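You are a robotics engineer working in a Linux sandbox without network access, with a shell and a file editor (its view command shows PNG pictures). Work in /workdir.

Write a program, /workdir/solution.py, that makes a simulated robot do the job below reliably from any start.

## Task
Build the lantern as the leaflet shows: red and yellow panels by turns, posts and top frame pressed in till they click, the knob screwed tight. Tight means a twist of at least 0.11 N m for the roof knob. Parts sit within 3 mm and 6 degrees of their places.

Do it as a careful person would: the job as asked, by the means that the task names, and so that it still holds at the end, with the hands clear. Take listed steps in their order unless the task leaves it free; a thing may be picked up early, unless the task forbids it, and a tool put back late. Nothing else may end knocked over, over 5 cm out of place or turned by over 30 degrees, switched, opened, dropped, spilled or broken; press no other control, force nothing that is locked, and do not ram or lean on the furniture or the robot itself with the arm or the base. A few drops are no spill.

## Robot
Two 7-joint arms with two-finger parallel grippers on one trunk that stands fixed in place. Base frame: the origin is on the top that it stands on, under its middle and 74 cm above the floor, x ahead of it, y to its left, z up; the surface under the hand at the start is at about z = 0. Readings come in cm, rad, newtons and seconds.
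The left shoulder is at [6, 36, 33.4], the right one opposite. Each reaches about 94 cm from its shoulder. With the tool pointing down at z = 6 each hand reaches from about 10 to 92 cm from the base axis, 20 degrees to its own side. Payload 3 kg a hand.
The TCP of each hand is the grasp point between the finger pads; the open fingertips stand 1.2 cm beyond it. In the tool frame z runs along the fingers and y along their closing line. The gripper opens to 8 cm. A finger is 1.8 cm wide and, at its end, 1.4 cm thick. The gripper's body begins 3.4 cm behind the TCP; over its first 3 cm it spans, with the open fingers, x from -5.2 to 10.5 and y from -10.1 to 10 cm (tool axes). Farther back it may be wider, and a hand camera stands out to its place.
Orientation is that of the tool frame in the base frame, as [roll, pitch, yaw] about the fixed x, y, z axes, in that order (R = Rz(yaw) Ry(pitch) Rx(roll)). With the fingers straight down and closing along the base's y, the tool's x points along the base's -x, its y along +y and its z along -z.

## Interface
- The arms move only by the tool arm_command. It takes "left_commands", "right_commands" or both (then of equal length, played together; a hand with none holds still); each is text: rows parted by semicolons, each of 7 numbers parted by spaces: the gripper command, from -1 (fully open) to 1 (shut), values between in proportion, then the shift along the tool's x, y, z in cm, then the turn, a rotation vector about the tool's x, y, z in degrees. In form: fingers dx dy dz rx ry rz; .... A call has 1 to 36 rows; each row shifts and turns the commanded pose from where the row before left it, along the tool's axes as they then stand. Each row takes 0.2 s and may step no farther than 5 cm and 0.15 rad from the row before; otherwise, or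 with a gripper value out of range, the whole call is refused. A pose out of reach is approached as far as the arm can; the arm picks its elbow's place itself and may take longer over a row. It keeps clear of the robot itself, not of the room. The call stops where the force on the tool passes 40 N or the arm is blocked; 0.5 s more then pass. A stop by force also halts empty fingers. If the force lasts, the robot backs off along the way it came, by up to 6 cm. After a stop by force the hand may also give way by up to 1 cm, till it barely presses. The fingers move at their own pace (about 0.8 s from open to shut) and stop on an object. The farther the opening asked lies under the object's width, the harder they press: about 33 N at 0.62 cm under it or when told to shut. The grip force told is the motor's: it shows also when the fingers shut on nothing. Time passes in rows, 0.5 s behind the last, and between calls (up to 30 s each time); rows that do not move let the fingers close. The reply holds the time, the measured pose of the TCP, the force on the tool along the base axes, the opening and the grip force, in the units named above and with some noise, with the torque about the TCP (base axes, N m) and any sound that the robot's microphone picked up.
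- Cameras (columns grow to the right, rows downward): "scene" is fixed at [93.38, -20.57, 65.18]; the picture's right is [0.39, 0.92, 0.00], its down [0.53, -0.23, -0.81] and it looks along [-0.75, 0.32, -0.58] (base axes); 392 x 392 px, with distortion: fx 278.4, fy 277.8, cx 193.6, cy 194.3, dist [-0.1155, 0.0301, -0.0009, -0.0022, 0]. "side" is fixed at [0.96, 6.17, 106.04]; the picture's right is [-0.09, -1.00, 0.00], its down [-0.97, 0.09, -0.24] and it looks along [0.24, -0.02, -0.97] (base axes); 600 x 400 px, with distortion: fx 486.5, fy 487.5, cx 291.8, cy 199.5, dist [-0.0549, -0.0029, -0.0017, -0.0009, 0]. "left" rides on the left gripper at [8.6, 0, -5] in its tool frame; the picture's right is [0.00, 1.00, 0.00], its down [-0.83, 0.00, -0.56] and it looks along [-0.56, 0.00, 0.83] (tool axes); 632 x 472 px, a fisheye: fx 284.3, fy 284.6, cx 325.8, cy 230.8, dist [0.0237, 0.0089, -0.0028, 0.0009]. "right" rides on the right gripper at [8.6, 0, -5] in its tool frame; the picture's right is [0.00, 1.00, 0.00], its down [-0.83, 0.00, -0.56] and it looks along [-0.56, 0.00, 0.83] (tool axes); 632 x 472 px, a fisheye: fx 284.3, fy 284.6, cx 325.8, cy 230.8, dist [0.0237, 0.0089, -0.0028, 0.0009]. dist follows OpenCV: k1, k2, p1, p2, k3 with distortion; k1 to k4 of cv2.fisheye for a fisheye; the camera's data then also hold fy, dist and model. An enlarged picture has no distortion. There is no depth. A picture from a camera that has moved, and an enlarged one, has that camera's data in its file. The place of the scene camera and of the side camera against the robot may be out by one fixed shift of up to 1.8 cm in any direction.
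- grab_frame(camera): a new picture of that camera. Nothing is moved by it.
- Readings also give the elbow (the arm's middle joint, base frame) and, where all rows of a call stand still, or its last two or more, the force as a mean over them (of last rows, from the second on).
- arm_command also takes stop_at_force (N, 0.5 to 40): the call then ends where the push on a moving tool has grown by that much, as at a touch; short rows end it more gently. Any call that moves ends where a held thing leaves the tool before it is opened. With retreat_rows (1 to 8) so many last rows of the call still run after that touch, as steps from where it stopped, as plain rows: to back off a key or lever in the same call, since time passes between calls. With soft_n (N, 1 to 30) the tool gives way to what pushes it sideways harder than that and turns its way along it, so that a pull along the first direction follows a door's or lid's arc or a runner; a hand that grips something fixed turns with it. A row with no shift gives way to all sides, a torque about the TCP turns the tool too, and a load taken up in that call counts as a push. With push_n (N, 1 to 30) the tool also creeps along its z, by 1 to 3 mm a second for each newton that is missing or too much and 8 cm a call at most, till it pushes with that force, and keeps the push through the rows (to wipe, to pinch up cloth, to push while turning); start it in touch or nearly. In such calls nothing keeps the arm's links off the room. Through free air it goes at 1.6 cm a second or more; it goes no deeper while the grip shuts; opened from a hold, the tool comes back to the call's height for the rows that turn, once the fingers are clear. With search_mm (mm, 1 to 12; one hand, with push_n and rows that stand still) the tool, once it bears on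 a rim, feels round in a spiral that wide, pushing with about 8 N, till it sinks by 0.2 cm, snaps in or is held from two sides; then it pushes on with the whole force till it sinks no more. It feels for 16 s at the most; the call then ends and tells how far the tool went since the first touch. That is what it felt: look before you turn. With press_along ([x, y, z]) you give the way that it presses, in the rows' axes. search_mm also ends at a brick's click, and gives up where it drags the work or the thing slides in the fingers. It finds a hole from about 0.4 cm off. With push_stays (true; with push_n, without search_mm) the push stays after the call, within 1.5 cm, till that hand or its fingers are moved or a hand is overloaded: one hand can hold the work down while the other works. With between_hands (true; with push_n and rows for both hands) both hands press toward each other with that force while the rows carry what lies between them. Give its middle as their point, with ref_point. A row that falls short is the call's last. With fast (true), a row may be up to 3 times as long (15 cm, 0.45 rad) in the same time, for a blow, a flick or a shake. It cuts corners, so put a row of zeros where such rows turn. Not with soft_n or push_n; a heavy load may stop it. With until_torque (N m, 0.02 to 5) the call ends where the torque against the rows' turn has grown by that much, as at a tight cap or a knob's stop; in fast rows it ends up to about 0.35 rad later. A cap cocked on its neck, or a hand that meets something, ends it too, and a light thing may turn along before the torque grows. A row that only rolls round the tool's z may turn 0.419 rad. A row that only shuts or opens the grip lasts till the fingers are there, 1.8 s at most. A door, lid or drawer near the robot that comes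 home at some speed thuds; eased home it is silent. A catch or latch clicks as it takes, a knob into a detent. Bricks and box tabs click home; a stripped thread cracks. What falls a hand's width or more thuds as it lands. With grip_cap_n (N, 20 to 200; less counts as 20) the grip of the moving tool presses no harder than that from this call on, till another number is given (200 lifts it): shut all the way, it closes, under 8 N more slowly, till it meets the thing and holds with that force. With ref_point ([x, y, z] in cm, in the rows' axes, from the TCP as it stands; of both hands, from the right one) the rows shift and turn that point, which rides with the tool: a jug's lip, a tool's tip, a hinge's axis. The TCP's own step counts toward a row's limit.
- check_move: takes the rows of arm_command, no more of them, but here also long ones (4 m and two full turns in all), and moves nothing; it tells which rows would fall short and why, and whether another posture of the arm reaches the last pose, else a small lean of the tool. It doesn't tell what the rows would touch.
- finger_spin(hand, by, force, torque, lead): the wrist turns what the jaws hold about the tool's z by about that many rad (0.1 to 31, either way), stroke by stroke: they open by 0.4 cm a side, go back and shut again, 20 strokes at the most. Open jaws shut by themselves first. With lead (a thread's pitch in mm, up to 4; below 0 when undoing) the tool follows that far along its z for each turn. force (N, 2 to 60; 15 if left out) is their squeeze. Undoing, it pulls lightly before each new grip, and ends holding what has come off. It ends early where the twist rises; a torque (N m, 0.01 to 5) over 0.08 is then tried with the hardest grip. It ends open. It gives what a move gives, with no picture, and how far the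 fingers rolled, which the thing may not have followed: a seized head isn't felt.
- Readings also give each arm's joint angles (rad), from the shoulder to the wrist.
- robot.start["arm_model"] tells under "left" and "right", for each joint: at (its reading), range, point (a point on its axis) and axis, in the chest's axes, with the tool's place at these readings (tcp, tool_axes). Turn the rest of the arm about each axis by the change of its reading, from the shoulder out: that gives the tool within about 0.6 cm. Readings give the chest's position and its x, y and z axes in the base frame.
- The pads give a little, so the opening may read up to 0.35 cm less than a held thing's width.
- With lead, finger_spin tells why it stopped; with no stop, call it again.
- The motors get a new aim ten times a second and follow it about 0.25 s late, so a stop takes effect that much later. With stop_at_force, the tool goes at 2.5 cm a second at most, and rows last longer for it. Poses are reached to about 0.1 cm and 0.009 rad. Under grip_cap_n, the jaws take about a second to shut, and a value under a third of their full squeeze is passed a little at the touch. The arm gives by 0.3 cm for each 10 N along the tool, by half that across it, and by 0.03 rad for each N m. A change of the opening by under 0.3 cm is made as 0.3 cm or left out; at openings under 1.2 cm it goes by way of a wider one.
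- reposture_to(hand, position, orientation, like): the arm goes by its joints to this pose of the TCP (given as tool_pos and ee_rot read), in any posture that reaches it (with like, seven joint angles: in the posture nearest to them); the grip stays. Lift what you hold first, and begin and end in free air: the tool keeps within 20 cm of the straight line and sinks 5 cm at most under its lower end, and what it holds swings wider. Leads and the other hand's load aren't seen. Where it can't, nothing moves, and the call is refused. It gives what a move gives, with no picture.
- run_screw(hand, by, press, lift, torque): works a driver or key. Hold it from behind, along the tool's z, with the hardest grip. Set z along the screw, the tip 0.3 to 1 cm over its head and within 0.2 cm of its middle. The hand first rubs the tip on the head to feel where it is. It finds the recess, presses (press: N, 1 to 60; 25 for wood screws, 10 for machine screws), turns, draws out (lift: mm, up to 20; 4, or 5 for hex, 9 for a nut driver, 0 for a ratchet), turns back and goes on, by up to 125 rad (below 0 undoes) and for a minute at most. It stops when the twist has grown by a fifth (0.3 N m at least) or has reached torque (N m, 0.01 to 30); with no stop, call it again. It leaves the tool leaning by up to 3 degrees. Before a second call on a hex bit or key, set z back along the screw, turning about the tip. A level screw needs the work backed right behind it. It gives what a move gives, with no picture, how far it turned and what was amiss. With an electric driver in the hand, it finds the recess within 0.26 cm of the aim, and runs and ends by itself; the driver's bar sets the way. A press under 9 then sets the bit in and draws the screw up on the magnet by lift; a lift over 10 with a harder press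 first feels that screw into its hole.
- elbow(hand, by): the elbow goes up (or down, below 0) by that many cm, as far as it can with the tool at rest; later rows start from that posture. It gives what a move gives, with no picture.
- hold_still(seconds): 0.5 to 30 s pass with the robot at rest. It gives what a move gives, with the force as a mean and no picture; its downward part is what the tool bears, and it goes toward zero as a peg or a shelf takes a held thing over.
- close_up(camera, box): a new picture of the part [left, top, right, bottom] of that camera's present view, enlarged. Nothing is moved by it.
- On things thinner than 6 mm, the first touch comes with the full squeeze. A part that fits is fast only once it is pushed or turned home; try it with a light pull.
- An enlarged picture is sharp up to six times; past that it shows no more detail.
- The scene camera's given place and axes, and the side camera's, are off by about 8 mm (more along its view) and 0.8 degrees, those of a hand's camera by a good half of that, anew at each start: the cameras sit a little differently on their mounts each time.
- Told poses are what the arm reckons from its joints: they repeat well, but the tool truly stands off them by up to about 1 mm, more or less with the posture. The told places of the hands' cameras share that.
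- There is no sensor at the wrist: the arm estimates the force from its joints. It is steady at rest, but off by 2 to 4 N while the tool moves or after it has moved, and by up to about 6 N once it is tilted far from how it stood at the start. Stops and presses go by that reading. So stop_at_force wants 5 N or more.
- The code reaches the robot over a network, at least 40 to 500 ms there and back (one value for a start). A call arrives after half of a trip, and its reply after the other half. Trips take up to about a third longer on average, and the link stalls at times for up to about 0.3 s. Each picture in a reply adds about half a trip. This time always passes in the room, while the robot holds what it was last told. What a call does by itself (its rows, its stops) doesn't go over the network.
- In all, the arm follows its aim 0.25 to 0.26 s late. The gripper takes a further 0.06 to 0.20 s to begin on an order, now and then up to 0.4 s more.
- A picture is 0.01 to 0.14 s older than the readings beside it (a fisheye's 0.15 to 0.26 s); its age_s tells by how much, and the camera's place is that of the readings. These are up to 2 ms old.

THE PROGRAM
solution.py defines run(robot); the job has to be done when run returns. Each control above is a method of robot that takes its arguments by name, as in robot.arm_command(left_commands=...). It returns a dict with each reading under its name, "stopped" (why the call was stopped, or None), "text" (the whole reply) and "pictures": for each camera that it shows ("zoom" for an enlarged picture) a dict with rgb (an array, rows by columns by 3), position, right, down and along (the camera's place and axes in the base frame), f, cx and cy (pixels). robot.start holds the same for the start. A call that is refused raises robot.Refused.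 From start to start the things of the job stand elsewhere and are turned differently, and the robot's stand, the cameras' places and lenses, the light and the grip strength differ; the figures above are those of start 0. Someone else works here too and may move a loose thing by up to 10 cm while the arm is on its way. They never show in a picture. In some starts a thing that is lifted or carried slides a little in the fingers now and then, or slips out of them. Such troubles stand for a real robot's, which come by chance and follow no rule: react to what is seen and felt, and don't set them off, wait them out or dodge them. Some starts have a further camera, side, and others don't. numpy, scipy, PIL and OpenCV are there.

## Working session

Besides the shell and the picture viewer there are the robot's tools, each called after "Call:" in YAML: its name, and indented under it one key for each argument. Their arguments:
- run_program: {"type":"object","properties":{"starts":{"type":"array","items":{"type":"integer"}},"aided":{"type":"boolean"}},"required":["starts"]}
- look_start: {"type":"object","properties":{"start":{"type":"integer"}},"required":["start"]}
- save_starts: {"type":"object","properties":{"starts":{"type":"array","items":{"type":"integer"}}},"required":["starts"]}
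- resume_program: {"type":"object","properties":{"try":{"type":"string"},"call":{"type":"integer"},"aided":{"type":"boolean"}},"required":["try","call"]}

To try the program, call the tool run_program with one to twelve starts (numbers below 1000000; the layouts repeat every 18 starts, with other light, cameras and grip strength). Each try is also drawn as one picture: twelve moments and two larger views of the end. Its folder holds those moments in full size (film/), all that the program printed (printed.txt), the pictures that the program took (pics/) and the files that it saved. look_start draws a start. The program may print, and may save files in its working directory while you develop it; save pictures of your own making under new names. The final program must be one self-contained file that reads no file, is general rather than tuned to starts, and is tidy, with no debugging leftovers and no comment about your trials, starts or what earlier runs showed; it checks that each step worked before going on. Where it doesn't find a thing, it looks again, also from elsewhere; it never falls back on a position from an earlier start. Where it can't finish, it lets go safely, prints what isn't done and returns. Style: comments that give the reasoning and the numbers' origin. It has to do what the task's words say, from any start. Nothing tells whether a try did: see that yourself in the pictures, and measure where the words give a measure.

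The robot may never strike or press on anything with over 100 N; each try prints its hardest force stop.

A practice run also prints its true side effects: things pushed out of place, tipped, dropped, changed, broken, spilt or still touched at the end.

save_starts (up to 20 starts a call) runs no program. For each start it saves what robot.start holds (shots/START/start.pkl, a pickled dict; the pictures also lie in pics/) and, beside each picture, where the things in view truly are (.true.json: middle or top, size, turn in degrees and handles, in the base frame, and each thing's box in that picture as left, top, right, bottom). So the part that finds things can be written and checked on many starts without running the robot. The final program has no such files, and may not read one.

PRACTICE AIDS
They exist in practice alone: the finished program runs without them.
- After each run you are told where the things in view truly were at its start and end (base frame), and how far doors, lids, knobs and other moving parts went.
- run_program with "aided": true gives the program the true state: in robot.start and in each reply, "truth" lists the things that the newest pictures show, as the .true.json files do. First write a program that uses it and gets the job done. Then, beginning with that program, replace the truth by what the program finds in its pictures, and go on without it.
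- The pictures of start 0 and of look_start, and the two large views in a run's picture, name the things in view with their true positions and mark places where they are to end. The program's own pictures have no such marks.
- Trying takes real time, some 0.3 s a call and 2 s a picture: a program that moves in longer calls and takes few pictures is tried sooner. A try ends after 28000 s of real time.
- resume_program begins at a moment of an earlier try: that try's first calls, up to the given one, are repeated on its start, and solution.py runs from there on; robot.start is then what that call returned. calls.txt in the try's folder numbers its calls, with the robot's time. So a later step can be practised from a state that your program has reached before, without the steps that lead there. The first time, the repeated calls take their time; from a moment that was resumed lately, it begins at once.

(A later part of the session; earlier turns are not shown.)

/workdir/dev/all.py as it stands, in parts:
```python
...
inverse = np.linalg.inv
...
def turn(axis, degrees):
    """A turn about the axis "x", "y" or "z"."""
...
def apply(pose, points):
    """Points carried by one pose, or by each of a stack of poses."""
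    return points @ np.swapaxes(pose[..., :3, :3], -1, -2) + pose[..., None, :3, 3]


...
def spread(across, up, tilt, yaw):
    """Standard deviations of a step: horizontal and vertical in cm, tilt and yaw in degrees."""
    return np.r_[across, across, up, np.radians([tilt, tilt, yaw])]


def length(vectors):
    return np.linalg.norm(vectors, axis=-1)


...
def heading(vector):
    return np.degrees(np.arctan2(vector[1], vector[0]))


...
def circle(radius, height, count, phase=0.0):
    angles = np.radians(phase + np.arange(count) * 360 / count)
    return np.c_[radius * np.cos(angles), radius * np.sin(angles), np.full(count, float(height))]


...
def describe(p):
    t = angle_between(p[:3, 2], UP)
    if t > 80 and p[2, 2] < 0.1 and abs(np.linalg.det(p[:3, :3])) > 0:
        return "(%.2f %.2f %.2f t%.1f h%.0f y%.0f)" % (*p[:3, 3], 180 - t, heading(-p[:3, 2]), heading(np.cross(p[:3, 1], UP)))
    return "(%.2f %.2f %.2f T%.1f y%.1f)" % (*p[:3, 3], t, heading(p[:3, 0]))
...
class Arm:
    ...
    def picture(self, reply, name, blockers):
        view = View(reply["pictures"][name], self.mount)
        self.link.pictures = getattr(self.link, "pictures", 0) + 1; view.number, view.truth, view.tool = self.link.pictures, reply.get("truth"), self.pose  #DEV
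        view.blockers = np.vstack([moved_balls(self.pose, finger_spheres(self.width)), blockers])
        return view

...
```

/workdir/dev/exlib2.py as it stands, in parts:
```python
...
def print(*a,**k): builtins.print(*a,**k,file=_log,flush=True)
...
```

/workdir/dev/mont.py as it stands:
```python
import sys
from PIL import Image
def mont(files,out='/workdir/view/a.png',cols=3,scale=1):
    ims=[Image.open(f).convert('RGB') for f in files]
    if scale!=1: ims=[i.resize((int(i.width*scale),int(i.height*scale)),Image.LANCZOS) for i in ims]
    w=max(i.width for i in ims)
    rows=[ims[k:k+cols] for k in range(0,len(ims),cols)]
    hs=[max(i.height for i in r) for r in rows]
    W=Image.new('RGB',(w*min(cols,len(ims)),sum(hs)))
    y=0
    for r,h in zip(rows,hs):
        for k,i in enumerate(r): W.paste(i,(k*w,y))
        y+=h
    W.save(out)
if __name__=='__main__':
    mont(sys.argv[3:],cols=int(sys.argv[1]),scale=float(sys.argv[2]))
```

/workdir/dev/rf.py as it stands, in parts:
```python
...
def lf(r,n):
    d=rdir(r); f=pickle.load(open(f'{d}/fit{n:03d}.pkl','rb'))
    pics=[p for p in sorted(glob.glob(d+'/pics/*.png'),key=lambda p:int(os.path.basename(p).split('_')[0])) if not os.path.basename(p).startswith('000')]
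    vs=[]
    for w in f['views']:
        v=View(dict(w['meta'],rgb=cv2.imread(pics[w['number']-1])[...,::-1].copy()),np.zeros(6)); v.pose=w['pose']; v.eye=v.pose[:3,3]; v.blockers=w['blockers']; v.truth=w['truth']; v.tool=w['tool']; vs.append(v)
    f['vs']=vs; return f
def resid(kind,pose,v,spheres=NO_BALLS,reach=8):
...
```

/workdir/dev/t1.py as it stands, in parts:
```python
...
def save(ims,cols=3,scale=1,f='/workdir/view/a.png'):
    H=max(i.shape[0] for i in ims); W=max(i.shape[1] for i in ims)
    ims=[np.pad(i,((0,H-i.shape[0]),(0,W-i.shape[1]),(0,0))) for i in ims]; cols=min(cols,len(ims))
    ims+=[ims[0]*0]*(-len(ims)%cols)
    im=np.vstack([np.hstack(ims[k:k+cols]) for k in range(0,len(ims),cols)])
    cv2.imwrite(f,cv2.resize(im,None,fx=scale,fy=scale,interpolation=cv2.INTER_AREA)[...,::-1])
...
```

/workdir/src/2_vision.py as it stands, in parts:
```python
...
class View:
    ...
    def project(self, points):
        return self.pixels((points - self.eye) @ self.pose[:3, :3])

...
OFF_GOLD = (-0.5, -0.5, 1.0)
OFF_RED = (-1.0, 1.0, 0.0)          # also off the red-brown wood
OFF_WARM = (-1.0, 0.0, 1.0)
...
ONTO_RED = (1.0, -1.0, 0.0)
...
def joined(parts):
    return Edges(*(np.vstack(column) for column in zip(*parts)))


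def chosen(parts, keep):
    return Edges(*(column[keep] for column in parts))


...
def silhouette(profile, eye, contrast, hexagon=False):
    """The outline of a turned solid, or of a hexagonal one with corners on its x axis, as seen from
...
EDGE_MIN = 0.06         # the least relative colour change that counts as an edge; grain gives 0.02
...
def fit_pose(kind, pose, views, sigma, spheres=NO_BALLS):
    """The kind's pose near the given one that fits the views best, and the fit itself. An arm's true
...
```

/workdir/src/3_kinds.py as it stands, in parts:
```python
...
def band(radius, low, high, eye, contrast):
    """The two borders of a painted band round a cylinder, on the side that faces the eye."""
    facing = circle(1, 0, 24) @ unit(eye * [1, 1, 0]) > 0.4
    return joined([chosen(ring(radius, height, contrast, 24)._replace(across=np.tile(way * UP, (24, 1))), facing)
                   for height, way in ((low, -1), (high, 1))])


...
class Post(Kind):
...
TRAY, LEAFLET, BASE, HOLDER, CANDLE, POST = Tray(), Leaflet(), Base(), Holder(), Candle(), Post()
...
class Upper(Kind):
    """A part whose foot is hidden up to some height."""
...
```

```bash
cd /workdir; cat > dev/lg.sh <<'E'
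#!/bin/bash
# lg.sh run from-pattern [to-pattern] : compact log
d=$(ls -d /workdir/runs/$1* | head -1)
sed -n "/$2/,${3:+/$3/}${3:-\$}p" $d/log.txt 2>/dev/null || true
E
sed -n '/===== candle holder/,$p' runs/022_start16/log.txt | grep -v "settle \|travel" | sed 's/step \[.*\] share/share/; s/dbt.*//; s/stopped in row \([0-9]*\) ([a-z]* hand): the force on the tool changed by as much.*li/F\1/' | cut -c1-170 | head -190
```

```text
  70 ===== candle holder (25.48 -2.69 0.00 T0.0 y-8.2) 98.0
  75 inspect candle holder (25.72 -2.78 2.80 t0.0 h-149 y31) 0.909
  81 inspect candle holder (25.63 -2.71 0.00 T0.0 y2.5) 0.952
  82   fit#9 candle holder  (25.53 -2.72 -0.02 T0.1 y3.1) share 0.97 n147 
  82       truth candle holder err [ 0.13 -0.02 -0.02] tilt 0 yaw -48.0
  86 WAY 1.6 left (25.53 -2.71 3.08 t0.1 h121 y123) -> (39.14 -0.05 4.30 t0.0 h-135 y45) True 4.5
  89   fit#10 candle holder  (25.51 -2.71 -0.02 T0.1 y3.1) share 0.99 n74 
  89       truth candle holder err [ 0.11 -0.01 -0.02] tilt 0 yaw -48.0
  92 gripped candle holder 4.38 [ 0.006 -0.    -0.041]
  93    ! 87 arm_command ['stopped in row 4 (left hand): the held thing left the tool; the commanded pose is now the measured one']
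  93 SETBACK the candle holder slipped out
  93 ===== candle holder (25.59 -2.77 2.80 t0.0 h-180 y0) 140.2
  97 inspect candle holder (23.16 -4.33 2.80 t0.0 h178 y-2) 0.909
 103 inspect candle holder (23.37 -4.32 0.00 T0.0 y0.8) 0.952
 105   fit#11 candle holder  (23.22 -4.36 -0.03 T0.1 y4.2) share 0.97 n148 
 105       truth candle holder err [ 0.12 -0.15 -0.03] tilt 0 yaw -46.0
 109 WAY 1.6 left (23.22 -4.35 3.07 t0.1 h126 y109) -> (39.14 -0.05 4.30 t0.0 h-135 y45) True 4.5
 115   fit#12 candle holder  (23.23 -4.28 -0.02 T0.1 y4.1) share 1.00 n76 
 115       truth candle holder err [ 0.13 -0.07 -0.02] tilt 0 yaw -46.0
 117 gripped candle holder 4.43 [-0.001  0.    -0.042]
 126   fit#13 candle holder hold (39.11 0.05 4.25 T0.1 y-60.0) share 0.74 n63 
 126       truth candle holder err [0.11 0.05 0.05] tilt 0 yaw -110.0
 126   fit#14 candle holder hold (39.11 0.05 4.25 T0.1 y-60.0) share 0.75 n64 
 126       truth candle holder err [0.11 0.05 0.05] tilt 0 yaw -110.0
 128   fit#15 lantern  (39.11 -0.02 0.03 T0.0 y30.2) share 0.97 n154 
 131    ! 119 arm_command ['F1']
 131  touch -0.028 [0.035 0.03 ] [-0.6  1.   1.7]
 135   fit#16 candle holder  (39.06 -0.09 1.32 T0.5 y-59.8) share 0.88 n37 
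 135       truth candle holder err [ 0.05 -0.1   0.12] tilt 0 yaw -110.0
 135 ===== candle (14.81 23.89 0.00 T0.0 y-41.5) 204.2
 139 inspect candle (15.58 30.12 1.80 t90.0 h62 y-118) 0.909
 145 inspect candle (14.87 24.19 0.00 T0.0 y0.8) 0.948
 147   fit#17 candle  (14.86 24.03 -0.06 T0.2 y1.6) share 0.78 n128 
 147       truth battery candle err [ 0.17 -0.07 -0.06] tilt 0 yaw 100.0
 151 WAY 3.4 right (14.88 24.03 4.64 t20.1 h-58 y122) -> (39.11 -0.02 6.23 t20.0 h-120 y60) True 3.6
 156   fit#18 candle  (14.60 24.16 -0.08 T0.2 y1.6) share 0.57 n43 
 156       truth battery candle err [-0.09  0.05 -0.08] tilt 0 yaw 100.0
 159 gripped candle 3.5 [-0.028  0.     0.018]
 164   fit#19 candle hold (38.91 -0.13 5.97 T0.3 y-59.8) share 0.88 n77 
 164       truth battery candle err [-0.07  0.06 -0.03] tilt 0 yaw 38.0
 165   fit#20 lantern  (38.93 -0.01 -0.00 T0.1 y30.0) share 0.90 n163 
 170    ! 158 arm_command ['stopped in row 1 (right hand): the force on the tool changed by as much as was asked; the commanded pose now l']
 170  touch -0.01 [ 0.096 -0.053] [ 2.7  1.6 -1.6]
 173   fit#21 candle  (39.00 -0.09 1.40 T0.5 y-60.0) share 0.93 n38 
 173       truth battery candle err [-0.11 -0.02 -0.1 ] tilt 0 yaw 38.0
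 173 ===== post (48.81 -35.61 0.60 T0.0 y88.8) 261.1
 174 WAY 0.1 right (48.81 -35.61 10.60 t0.0 h-1 y179) -> (33.72 -3.02 11.29 t0.1 h-141 y90) True 1.2
 178   fit#22 post  (48.72 -35.54 0.62 T0.1 y88.8) share 0.64 n63 
 178       truth lantern post err [-0.08 -0.03 -0.03] tilt 0 yaw -91.0
 180 gripped post 1.17 [-0.045  0.     0.005]
 186   fit#23 post hold (33.60 -3.18 4.33 T0.8 y0.1) share 0.76 n94 
 186       truth lantern post err [-0.09  0.   -0.02] tilt 0 yaw -179.0
 186   fit#24 post hold (33.60 -3.18 4.31 T1.0 y0.3) share 0.78 n96 
 186       truth lantern post err [-0.09  0.03 -0.04] tilt 0 yaw -179.0
 187   fit#25 lantern  (38.95 -0.03 -0.02 T0.1 y30.0) share 0.95 n157 
 191    ! 180 arm_command ['heard: snap', 'stopped in row 1 (right hand): the force on the tool changed by as much as was asked; the commanded pose now l']
 191  touch -0.06 [-0.011 -0.011] [ 1.6  1.8 -1.9]
 192    ! 181 arm_command ['stopped in row 1 (right hand): the force on the tool changed by as much as was asked; the commanded pose now l']
 193  pressed -0.1 [-0.001 -0.011] [ 0.5  0.3 -1. ] 1
 197   fit#26 post  (33.69 -3.18 1.17 T0.2 y0.0) share 0.83 n89 
 197       truth lantern post err [-0.12  0.04 -0.08] tilt 0 yaw -180.0
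 197 ===== post (44.61 -35.52 0.60 T0.0 y88.8) 293.6
 199 WAY 0.4 right (44.61 -35.52 10.60 t0.0 h14 y-166) -> (38.94 -6.05 11.27 t0.1 h-127 y-135) True 1.2
 203   fit#27 post  (44.50 -35.47 0.61 T0.0 y88.8) share 0.68 n66 
 203       truth lantern post err [-0.1   0.03 -0.04] tilt 0 yaw -91.0
 208 gripped post 1.17 [ 0.022 -0.     0.011]
 213   fit#28 post hold (38.81 -6.15 4.23 T0.6 y120.1) share 0.79 n101 
 213       truth lantern post err [-0.15 -0.01 -0.02] tilt 1 yaw -60.0
 213   fit#29 post hold (38.78 -6.18 4.14 T0.1 y120.2) share 0.82 n105 
 213       truth lantern post err [-0.22 -0.09 -0.11] tilt 1 yaw -60.0
 214   fit#30 lantern  (38.83 -0.11 -0.02 T0.1 y30.3) share 0.90 n292 
 219    ! 208 arm_command ['heard: snap', 'stopped in row 1 (right hand): the force on the tool changed by as much as was asked; the commanded pose now l']
 219  touch -0.012 [-0.033  0.012] [ 0.3 -0.6  0. ]
 220    ! 209 arm_command ['stopped in row 1 (right hand): the force on the tool changed by as much as was asked; the commanded pose now l']
 221  pressed -0.072 [0.067 0.022] [ 1.  -1.4 -0.9] 2
 224   fit#31 post  (38.99 -6.11 1.43 T0.6 y120.3) share 0.83 n88 
 224       truth lantern post err [0.03 0.13 0.18] tilt 0 yaw -58.0
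 224 ===== post (40.42 -35.43 0.60 T0.0 y88.8) 329.6
 227 WAY 1.0 right (40.42 -35.43 10.60 t10.0 h-1 y179) -> (33.60 2.84 11.28 t10.1 h-120 y60) True 1.2
 230   fit#32 post  (40.30 -35.38 0.62 T0.2 y88.8) share 0.72 n72 
 230       truth lantern post err [-0.11  0.03 -0.03] tilt 0 yaw -91.0
 234 gripped post 1.17 [ 0.022 -0.    -0.004]
 241   fit#33 post hold (33.56 2.69 4.15 T1.4 y-30.0) share 0.78 n102 
 241       truth lantern post err [-0.05  0.02  0.  ] tilt 1 yaw 150.0
 241   fit#34 post hold (33.53 2.65 4.15 T2.8 y-30.3) share 0.84 n111 
 241       truth lantern post err [-0.01  0.1  -0.01] tilt 1 yaw 150.0
 242   fit#35 lantern  (38.92 -0.22 -0.04 T0.1 y30.5) share 0.83 n330 
 247    ! 239 arm_command ['stopped in row 1 (right hand): the force on the tool changed by as much as was asked; the commanded pose now l']
 247  touch 0.9 [-0.008  0.001] [ 0.7  0.8 -0.7]
 248    ! 240 arm_command ['heard: snap', 'stopped in row 1 (right hand): the force on the tool changed by as much as was asked; the commanded pose now l']
 249  pressed -0.12 [0.002 0.041] [1.5 1.9 0.6] 3
 253   fit#36 post  (33.58 2.69 1.27 T0.1 y-29.5) share 0.83 n91 
 253       truth lantern post err [-0.13 -0.02  0.02] tilt 0 yaw 151.0
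 253 ===== post (36.22 -35.34 0.60 T0.0 y88.8) 369.8
 258 WAY 1.7 right (36.22 -35.34 10.60 t20.0 h-1 y179) -> (44.13 -3.18 11.26 t20.1 h-135 y46) True 1.2
 262   fit#37 post  (36.06 -35.32 0.62 T0.1 y88.8) share 0.82 n82 
 262       truth lantern post err [-0.16 -0.01 -0.03] tilt 0 yaw -91.0
 264 gripped post 1.17 [-0.051  0.     0.015]
 270   fit#38 post hold (43.86 -3.31 4.08 T1.4 y-44.2) share 0.78 n100 
 270       truth lantern post err [0.06 0.11 0.03] tilt 0 yaw 136.0
 270   fit#39 post hold (43.83 -3.35 4.11 T1.9 y-44.1) share 0.79 n102 
 270       truth lantern post err [0.06 0.1  0.05] tilt 0 yaw 136.0
 272   fit#40 lantern  (38.86 -0.20 -0.02 T0.1 y31.1) share 0.79 n378 
 277    ! 265 arm_command ['stopped in row 1 (right hand): the force on the tool changed by as much as was asked; the commanded pose now l']
 277  touch 0.118 [ 0.01  -0.003] [ 2.5  1.9 -1.6]
 278    ! 266 arm_command ['heard: snap', 'stopped in row 1 (right hand): the force on the tool changed by as much as was asked; the commanded pose now l']
 279  pressed -0.042 [ 0.05  -0.003] [ 5.5  3.  -1.8] 4
 282   fit#41 post  (44.03 -3.24 1.31 T0.3 y-43.9) share 0.86 n94 
 282       truth lantern post err [-0.09 -0.06  0.06] tilt 0 yaw 137.0
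 282 ===== post (32.02 -35.25 0.60 T0.0 y88.8) 408.6
 288 WAY 2.0 left (32.02 -35.25 10.60 t0.0 h-166 y14) -> (38.73 5.79 11.29 t0.1 h-155 y46) True 1.2
 292   fit#42 post  (32.10 -35.31 0.61 T0.2 y88.8) share 0.69 n67 
 292       truth lantern post err [ 0.1  -0.09 -0.04] tilt 0 yaw -91.0
 296 gripped post 1.17 [-0.006  0.     0.007]
 301   fit#43 post hold (38.95 5.71 4.45 T0.3 y120.9) share 0.80 n102 
 301       truth lantern post err [0.19 0.02 0.  ] tilt 0 yaw -59.0
 301   fit#44 post hold (38.97 5.73 4.39 T0.7 y120.8) share 0.79 n101 
 301       truth lantern post err [ 0.23  0.06 -0.06] tilt 0 yaw -59.0
 303   fit#45 lantern  (39.00 -0.35 -0.02 T0.1 y30.8) share 0.81 n478 
 310    ! 295 arm_command ['heard: snap', 'F1']
 310  touch -0.038 [-0.007  0.084] [ 0.   0.2 -1.3]
 311    ! 296 arm_command ['F1']
 312  pressed -0.078 [0.003 0.034] [-1.2  3.7 -1.9] 5
 315   fit#46 post  (38.85 5.64 1.44 T0.3 y120.8) share 0.79 n84 
 315       truth lantern post err [ 0.01 -0.07  0.19] tilt 0 yaw -59.0
 315 ===== post (27.82 -35.16 0.60 T0.0 y88.8) 451.8
 317 WAY 2.2 left (27.82 -35.16 10.60 t10.0 h59 y-121) -> (44.15 2.74 11.28 t10.1 h150 y-29) True 1.2
 321   fit#47 post  (27.94 -35.23 0.61 T0.2 y88.8) share 0.81 n82 
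 321       truth lantern post err [ 0.13 -0.04 -0.04] tilt 0 yaw -91.0
 325 gripped post 1.17 [-0.024  0.    -0.006]
 330   fit#48 post hold (44.14 2.65 4.29 T0.4 y-178.7) share 0.65 n82 
 330       truth lantern post err [ 0.14 -0.    0.04] tilt 1 yaw 1.0
 331   fit#49 post hold (44.16 2.62 4.21 T0.8 y-177.6) share 0.65 n83 
 331       truth lantern post err [ 0.25 -0.07 -0.04] tilt 1 yaw 1.0
 332   fit#50 lantern  (38.99 -0.37 -0.02 T0.2 y31.3) share 0.71 n527 
 335    ! 321 arm_command ['F1']
 335  touch 0.146 [ 0.112 -0.049] [0.7 1.3 1. ]
 336    ! 322 arm_command ['heard: snap', 'F1']
 337  pressed 0.006 [ 0.102 -0.069] [0.2 1.9 0.7] 6
 340   fit#51 post  (44.13 2.77 1.39 T0.3 y-178.7) share 0.89 n98 
 340       truth lantern post err [ 0.02 -0.    0.14] tilt 0 yaw 2.0
 340 ===== red panel (43.53 35.53 0.60 T0.0 y91.7) 489.4
 341 WAY 0.8 left (43.53 35.53 10.30 t0.0 h92 y-88) -> (33.81 -0.45 10.89 t0.2 h64 y-89) True 0.3
 343   fit#52 red panel  (44.05 35.68 0.60 T0.4 y92.4) share 0.48 n25 
 343       truth fish panel err [ 0.31 -0.01 -0.  ] tilt 1 yaw -88.0
 346 gripped red panel 0.26 [-0.043 -0.     0.031]
 350   fit#53 red panel hold (33.92 -0.16 14.55 T1.6 y90.8) share 0.49 n36 
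 350       truth fish panel err [ 0.1   0.18 -0.05] tilt 0 yaw -88.0
 350   fit#54 red panel hold (33.90 0.01 14.89 T3.4 y90.8) share 0.51 n38 
 350       truth fish panel err [0.09 0.18 0.28] tilt 0 yaw -88.0
 352   fit#55 lantern  (39.03 -0.35 -0.01 T0.1 y31.1) share 0.76 n603 
 354    ! 343 arm_command ['F1']
 354  touch 11.134 [ 0.05  -0.052] [-1.3  2.   1.1]
 356   fit#56 red panel hold (33.80 -0.02 14.68 T1.4 y91.6) share 0.62 n48 
 356       truth fish panel err [ 0.12  0.35 -0.03] tilt 2 yaw -88.0
 356   fit#57 red panel hold (33.80 0.20 15.12 T2.9 y91.8) share 0.67 n52 
 356       truth fish panel err [0.13 0.42 0.41] tilt 2 yaw -88.0
 358   fit#58 lantern  (39.02 -0.37 0.00 T0.1 y31.1) share 0.74 n572 
 361    ! 349 arm_command ['F1']
 361  touch 11.07 [0.065 0.038] [-1.9  2.5 -0.5]
 364   fit#59 red panel hold (33.72 -0.84 14.83 T1.4 y91.2) share 0.61 n45 
 364       truth fish panel err [0.14 0.2  0.13] tilt 4 yaw -88.0
 364   fit#60 red panel hold (33.72 0.87 15.25 T5.5 y90.5) share 0.64 n47 
 364       truth fish panel err [0.15 1.25 0.53] tilt 4 yaw -88.0
 365   fit#61 lantern  (38.98 -0.37 -0.00 T0.1 y31.5) share 0.75 n599 
 370    ! 358 arm_command ['F1']
 370  touch 11.235 [0.118 0.004] [-0.9  0.5  0.7]
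 373   fit#62 red panel hold (33.67 -0.07 14.64 T1.9 y91.6) share 0.60 n47 
 373       truth fish panel err [0.08 0.45 0.03] tilt 2 yaw -88.0
 373   fit#63 red panel hold (33.63 0.06 14.90 T2.3 y91.1) share 0.64 n47 
 373       truth fish panel err [0.06 0.54 0.29] tilt 2 yaw -88.0
 374   fit#64 lantern  (38.97 -0.39 0.00 T0.1 y31.5) share 0.76 n589 
 379    ! 367 arm_command ['F1']
 379  touch 11.992 [ 0.093 -0.006] [-0.4  2.8  2.1]
 381   fit#65 red panel hold (33.69 -0.64 14.80 T0.4 y91.5) share 0.61 n45 
 381       truth fish panel err [0.11 0.4  0.2 ] tilt 4 yaw -88.0
 381   fit#66 red panel hold (33.70 1.03 15.70 T6.6 y91.0) share 0.59 n44 
 381       truth fish panel err [0.12 1.39 1.07] tilt 4 yaw -88.0
 383   fit#67 lantern  (38.98 -0.39 -0.01 T0.1 y31.5) share 0.75 n591 
 387    ! 376 arm_command ['F1']
 387  touch 12.122 [0.045 0.03 ] [0.1 2.  1.6]
 390   fit#68 red panel hold (33.79 -0.53 14.71 T0.0 y91.5) share 0.58 n42 
 390       truth fish panel err [0.19 0.37 0.21] tilt 4 yaw -88.0
 390   fit#69 red panel hold (33.78 0.79 15.05 T5.7 y91.0) share 0.62 n45 
 390       truth fish panel err [0.18 1.14 0.52] tilt 4 yaw -88.0
 392   fit#70 lantern  (39.02 -0.39 -0.00 T0.1 y31.5) share 0.75 n593 
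 394    ! 382 arm_command ['F1']
 394  touch 12.137 [ 0.092 -0.04 ] [-0.3  1.   2.5]
 394 SETBACK the red panel doesn't go in
```

```bash
cd /workdir; R=runs/022_start16; python3 dev/mont.py 3 0.85 $R/fit052.jpg $R/fit053.jpg $R/fit055.jpg $R/fit056.jpg $R/fit033.jpg $R/fit022.jpg
```

```text
(no output)
```

View /workdir/view/a.png

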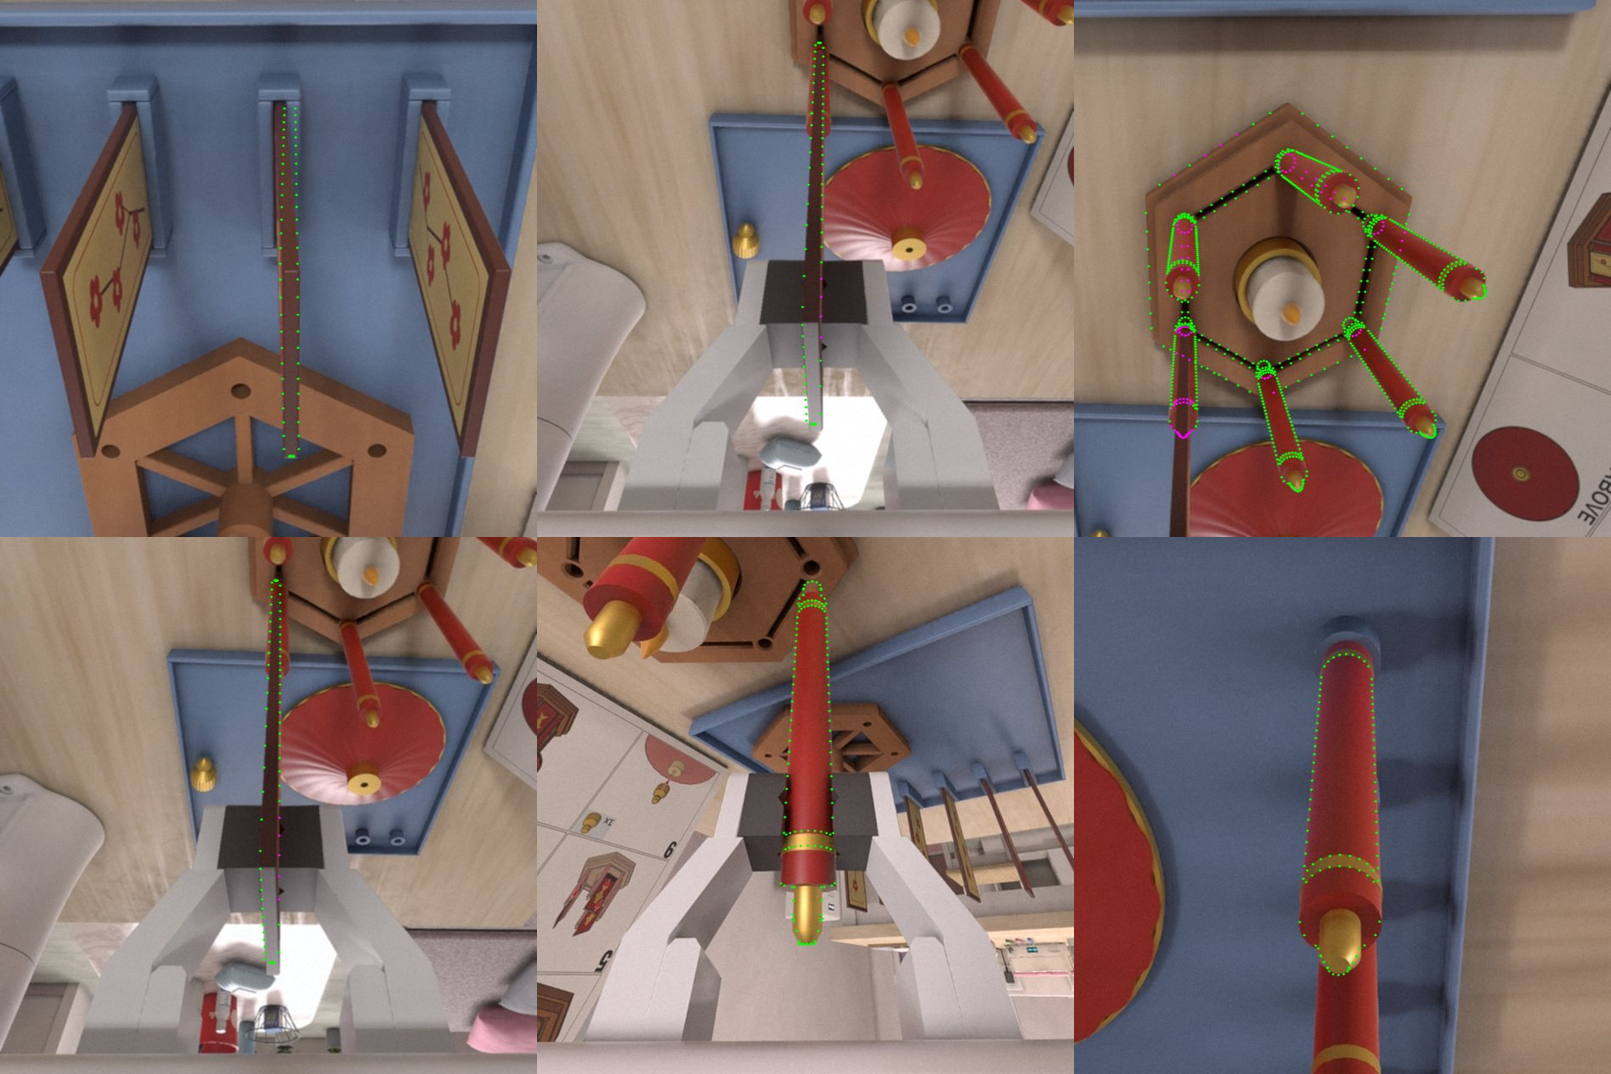

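```bash
cd /workdir; cat > /tmp/a.py <<'E'
exec(open('/workdir/dev/rf.py').read())
ims=[]
for n in (53,56,59,62):
    f=lf(22,n); v=f['vs'][0]; p=f['pose']
    C=apply(p,np.array([[x,0,z] for x,z in ((2.2,0),(-2.2,0),(2.2,11),(-2.2,11))]))
    near=np.argmin(length(C[:2]-v.eye)); C=C[[near,2+near,3-near]]
    for u in v.project(C):
        im=cv2.getRectSubPix(v.picture['rgb'],(60,60),tuple(map(float,u))); im=cv2.resize(np.clip(im*1.6,0,255).astype(np.uint8),None,fx=4,fy=4,interpolation=cv2.INTER_CUBIC)
        im[119:121,:30]=(0,255,0); ims.append(im)
    print(v.picture['f'],v.picture['rgb'].shape,apply(inverse(v.tool),v.eye[None]))
save(ims,6)
E
python3 /tmp/a.py
```

```text
478.2 (632, 632, 3) [[ 8.452  0.341 -5.05 ]]
474.7 (632, 632, 3) [[ 8.427  0.375 -5.045]]
469.8 (632, 632, 3) [[ 8.461  0.342 -5.053]]
461.7 (632, 632, 3) [[ 8.459  0.36  -5.063]]
```

View /workdir/view/a.png

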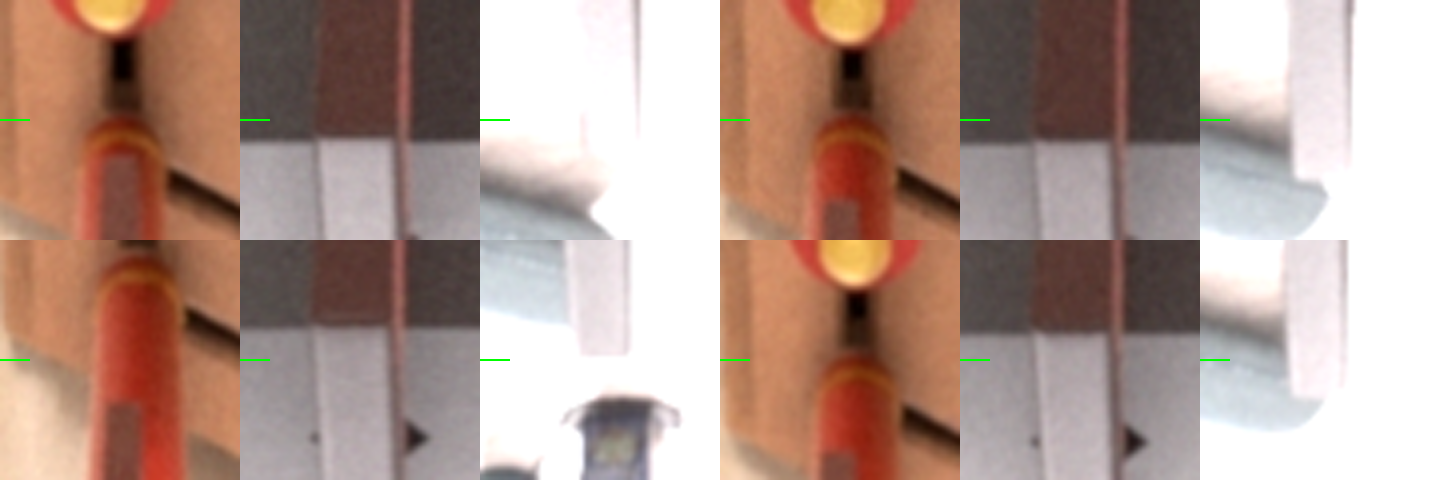

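```bash
cd /workdir; cat > /tmp/a.py <<'E'
exec(open('/workdir/dev/rf.py').read())
ims=[]
for n in (23,43,22,42,26,46):
    f=lf(22,n); v=f['vs'][0]; p=f['pose']
    # rectify on the plane through the axis facing the camera
    d=apply(inverse(p),v.eye[None])[0]; T=p@turn('z',heading(d)+90)@turn('x',90)
    for lo,hi in ((-.4,2.6),(9.6,12.6)):
        xs=np.arange(-.9,.9,.008); ys=np.arange(hi,lo,-.008)
        P=apply(T,np.stack([*np.meshgrid(xs,ys),np.zeros((len(ys),len(xs)))],-1)); u=v.project(P).astype(np.float32)
        im=np.clip(cv2.remap(v.picture['rgb'],u[...,0],u[...,1],cv2.INTER_CUBIC)*1.4,0,255).astype(np.uint8)
        Q,e,s,px,nn,sc=resid(POST,p,v)
        L=apply(inverse(T),apply(p,Q)); E=apply(inverse(T),v.eye[None])[0]; L=E+(L-E)*(E[2]/(E[2]-L[:,2:]))
        for a in L: cv2.circle(im,(int((a[0]+.9)/.008),int((hi-a[1])/.008)),1,(0,255,0),-1)
        ims.append(im)
save(ims[1::2]+ims[0::2],6)
E
python3 /tmp/a.py
```

```text
(no output)
```

View /workdir/view/a.png

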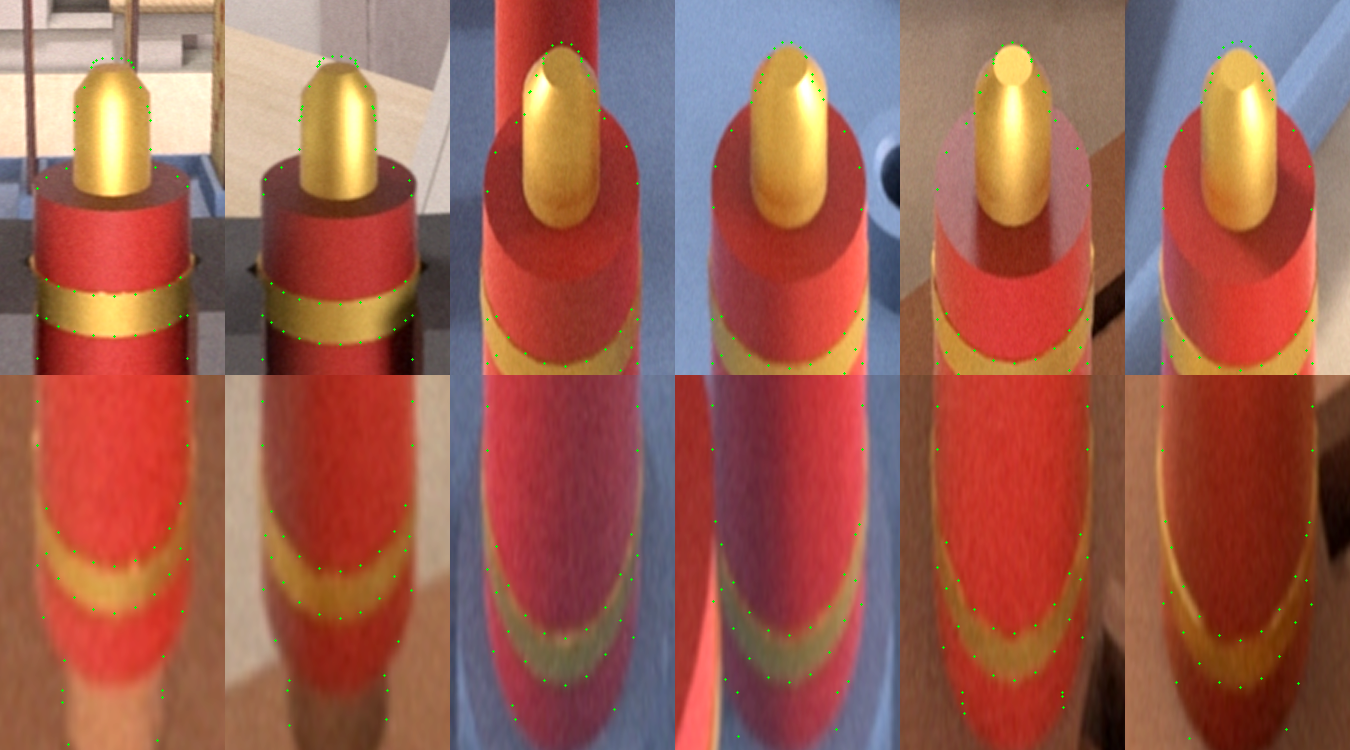

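```bash
cd /workdir; cat > /tmp/a.py <<'E'
exec(open('/workdir/dev/rf.py').read())
F=[lf(22,n) for n in (23,28,33,38,43,48,22,27,32,37,42,47,26,31,36,41,46,51)]
def mk(q):
    rb,a0,a1,b0,b1,sh,rt,ht,rp,rr=q
    def outline(s,eye):
        whole = silhouette([(0.4, 0), (0.4, 1.09), (rr, 1.1), (rr, sh), (rp, sh+.01), (rp, ht),(rt, 12.1)], eye, OFF_RED)
        height = whole.points[:, 2:]
        contrast = np.where(height < 1.095, OFF_WARM, np.where(height > sh+.005, OFF_GOLD, OFF_RED))
        w=chosen(whole._replace(contrast=contrast),height[:,0]>1.095)
        return joined([w,band(rb,a0,a1, eye, ONTO_RED), band(rb,b0,b1, eye, ONTO_RED)])
    Post.outline=outline
q=np.array([.62,1.65,2.,10.2,10.55,11.1,.15,11.75,.3,.6])
def ev(q,pr=False):
    mk(q); out=[]
    for i,f in enumerate(F):
        k=POST if i<6 else Upper(POST,1.7 if i<12 else 1.3)
        p,fit=fit_pose(k,f['pose'],f['vs'],spread(.1,.1,.7,.01),f['spheres']); 
        P,e,s,px,n,sc=resid(k,p,f['vs'][0],f['spheres'],4); ok=s>EDGE_MIN
        out.append(np.c_[P[:,2],e,length(P[:,:2]),np.full(len(P),i//6)][ok])
        if pr: print(i,describe(p),round(fit.share,2))
    o=np.vstack(out)
    for name,m in (('a0',abs(o[:,0]-q[1])<1e-3),('a1',abs(o[:,0]-q[2])<1e-3),('b0',abs(o[:,0]-q[3])<1e-3),('b1',abs(o[:,0]-q[4])<1e-3),('side',(o[:,0]>2.2)&(o[:,0]<10.1)),('sh',abs(o[:,0]-q[5])<1e-3),('foot',abs(o[:,0]-1.1)<1e-3),('peg',(o[:,0]>q[5]+.02)&(o[:,0]<q[7]-.001)),('ht',abs(o[:,0]-q[7])<1e-3),('tip',o[:,0]>12.099)):
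        print(name,[('%.3f'%np.median(o[m&(o[:,3]==g),1]) if (m&(o[:,3]==g)).any() else '-') for g in range(3)],end=' ')
    print()
ev(q,True)
ev([.63,1.65,2.,10.2,10.55,11.1,.15,11.8,.3,.6])
ev([.62,1.62,1.98,10.22,10.58,11.1,.15,11.8,.3,.6])
E
python3 /tmp/a.py
```

```text
0 (33.60 -3.15 4.32 T0.7 y0.1) 0.9
1 (38.79 -6.17 4.21 T0.6 y120.1) 0.85
2 (33.57 2.70 4.15 T2.1 y-30.0) 0.93
3 (43.87 -3.30 4.07 T1.4 y-44.2) 0.86
4 (38.96 5.72 4.45 T0.3 y120.9) 0.81
5 (44.16 2.62 4.27 T0.4 y-178.7) 0.76
6 (48.71 -35.54 0.66 T0.2 y88.8) 0.68
7 (44.49 -35.47 0.64 T0.1 y88.8) 0.72
8 (40.29 -35.38 0.67 T0.2 y88.8) 0.77
9 (36.05 -35.32 0.66 T0.2 y88.8) 0.86
10 (32.11 -35.31 0.65 T0.2 y88.8) 0.73
11 (27.93 -35.23 0.64 T0.1 y88.8) 0.85
12 (33.68 -3.16 1.17 T0.1 y0.0) 0.85
13 (38.98 -6.11 1.47 T0.7 y120.3) 0.84
14 (33.58 2.71 1.28 T0.2 y-29.5) 0.83
15 (44.04 -3.22 1.32 T0.4 y-43.9) 0.89
16 (38.85 5.65 1.48 T0.4 y120.8) 0.82
17 (44.15 2.76 1.41 T0.4 y-178.7) 0.88
a0 ['0.000', '-', '0.000'] a1 ['0.000', '0.000', '0.010'] b0 ['-0.010', '0.000', '-0.006'] b1 ['-0.009', '-0.006', '-0.006'] side ['0.000', '0.018', '0.000'] sh ['0.056', '0.026', '0.017'] foot ['0.018', '-', '-'] peg ['-0.010', '0.022', '-0.006'] ht ['0.000', '0.011', '0.006'] tip ['-0.052', '-0.007', '-0.042'] 
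a0 ['0.000', '-', '0.000'] a1 ['0.000', '0.010', '0.010'] b0 ['-0.010', '-0.007', '-0.007'] b1 ['-0.009', '0.000', '0.000'] side ['0.000', '0.020', '0.000'] sh ['0.056', '0.026', '0.017'] foot ['0.018', '-', '-'] peg ['-0.010', '0.003', '-0.007'] ht ['0.000', '0.000', '0.000'] tip ['-0.059', '-0.016', '-0.042'] 
a0 ['0.000', '-', '0.000'] a1 ['0.016', '0.011', '0.010'] b0 ['-0.018', '-0.007', '-0.006'] b1 ['-0.010', '-0.007', '-0.011'] side ['0.000', '0.018', '0.000'] sh ['0.065', '0.032', '0.023'] foot ['0.018', '-', '-'] peg ['-0.011', '0.009', '-0.006'] ht ['0.000', '0.000', '0.000'] tip ['-0.012', '0.000', '-0.026'] 
```

```bash
cd /workdir; sed -i 's/(0.4, 1.09), (rr, 1.1)/(0.4, 1.19), (rr, 1.2)/; s/1\.095/1.195/g; s/o\[:,0\]-1\.1)/o[:,0]-1.2)/; /^ev(/d' /tmp/a.py; cat >> /tmp/a.py <<'E'
ev([.62,1.8,2.16,10.24,10.6,11.2,.15,11.8,.3,.6],True)
ev([.62,1.8,2.2,10.2,10.6,11.2,.15,11.8,.3,.6])
ev([.62,1.75,2.1,10.25,10.6,11.2,.15,11.85,.3,.6])
E
python3 /tmp/a.py; grep -h "post.*hold" -A1 runs/022_start16/log.txt | grep truth | cut -c1-90
```

```text
0 (33.60 -3.22 4.30 T0.8 y0.1) 0.89
1 (38.84 -6.13 4.19 T0.6 y120.1) 0.88
2 (33.52 2.63 4.15 T1.6 y-30.0) 0.88
3 (43.82 -3.35 4.03 T1.3 y-44.2) 0.92
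4 (38.92 5.68 4.42 T0.4 y120.9) 0.86
5 (44.13 2.64 4.23 T0.5 y-178.7) 0.81
6 (48.77 -35.55 0.66 T0.0 y88.8) 0.84
7 (44.55 -35.45 0.62 T0.1 y88.8) 0.83
8 (40.37 -35.38 0.66 T0.1 y88.8) 0.87
9 (36.11 -35.32 0.64 T0.1 y88.8) 0.83
10 (32.05 -35.32 0.64 T0.2 y88.8) 0.81
11 (27.97 -35.19 0.62 T0.2 y88.8) 0.95
12 (33.68 -3.23 1.19 T0.3 y0.0) 0.83
13 (39.02 -6.08 1.43 T0.5 y120.3) 0.91
14 (33.55 2.65 1.26 T0.1 y-29.5) 0.91
15 (44.00 -3.26 1.27 T0.2 y-43.9) 0.9
16 (38.82 5.61 1.44 T0.2 y120.8) 0.93
17 (44.11 2.79 1.36 T0.2 y-178.7) 0.93
a0 ['0.017', '0.000', '0.004'] a1 ['-0.015', '0.000', '0.000'] b0 ['-0.023', '-0.007', '-0.011'] b1 ['-0.010', '-0.007', '-0.006'] side ['0.000', '0.015', '0.000'] sh ['0.000', '0.007', '0.003'] foot ['0.000', '-', '-'] peg ['-0.011', '-0.003', '-0.010'] ht ['-0.010', '0.007', '0.005'] tip ['-0.004', '0.006', '-0.012'] 
a0 ['0.000', '0.000', '0.000'] a1 ['-0.017', '-0.010', '-0.004'] b0 ['-0.072', '-0.030', '-0.034'] b1 ['0.000', '-0.007', '0.000'] side ['0.000', '0.013', '0.000'] sh ['0.009', '0.007', '0.006'] foot ['0.000', '-', '-'] peg ['-0.012', '0.000', '-0.007'] ht ['-0.010', '0.007', '0.005'] tip ['0.000', '0.006', '-0.013'] 
a0 ['0.000', '0.000', '0.004'] a1 ['0.000', '0.000', '0.009'] b0 ['-0.010', '-0.007', '-0.007'] b1 ['-0.010', '0.000', '0.000'] side ['0.000', '0.017', '0.000'] sh ['0.009', '0.008', '0.006'] foot ['0.017', '-', '-'] peg ['-0.011', '0.003', '-0.007'] ht ['0.000', '0.000', '0.000'] tip ['0.000', '0.006', '-0.016'] 
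 186       truth lantern post err [-0.09  0.   -0.02] tilt 0 yaw -179.0
 186       truth lantern post err [-0.09  0.03 -0.04] tilt 0 yaw -179.0
 213       truth lantern post err [-0.15 -0.01 -0.02] tilt 1 yaw -60.0
 213       truth lantern post err [-0.22 -0.09 -0.11] tilt 1 yaw -60.0
 241       truth lantern post err [-0.05  0.02  0.  ] tilt 1 yaw 150.0
 241       truth lantern post err [-0.01  0.1  -0.01] tilt 1 yaw 150.0
 270       truth lantern post err [0.06 0.11 0.03] tilt 0 yaw 136.0
 270       truth lantern post err [0.06 0.1  0.05] tilt 0 yaw 136.0
 301       truth lantern post err [0.19 0.02 0.  ] tilt 0 yaw -59.0
 301       truth lantern post err [ 0.23  0.06 -0.06] tilt 0 yaw -59.0
 330       truth lantern post err [ 0.14 -0.    0.04] tilt 1 yaw 1.0
 331       truth lantern post err [ 0.25 -0.07 -0.04] tilt 1 yaw 1.0
```

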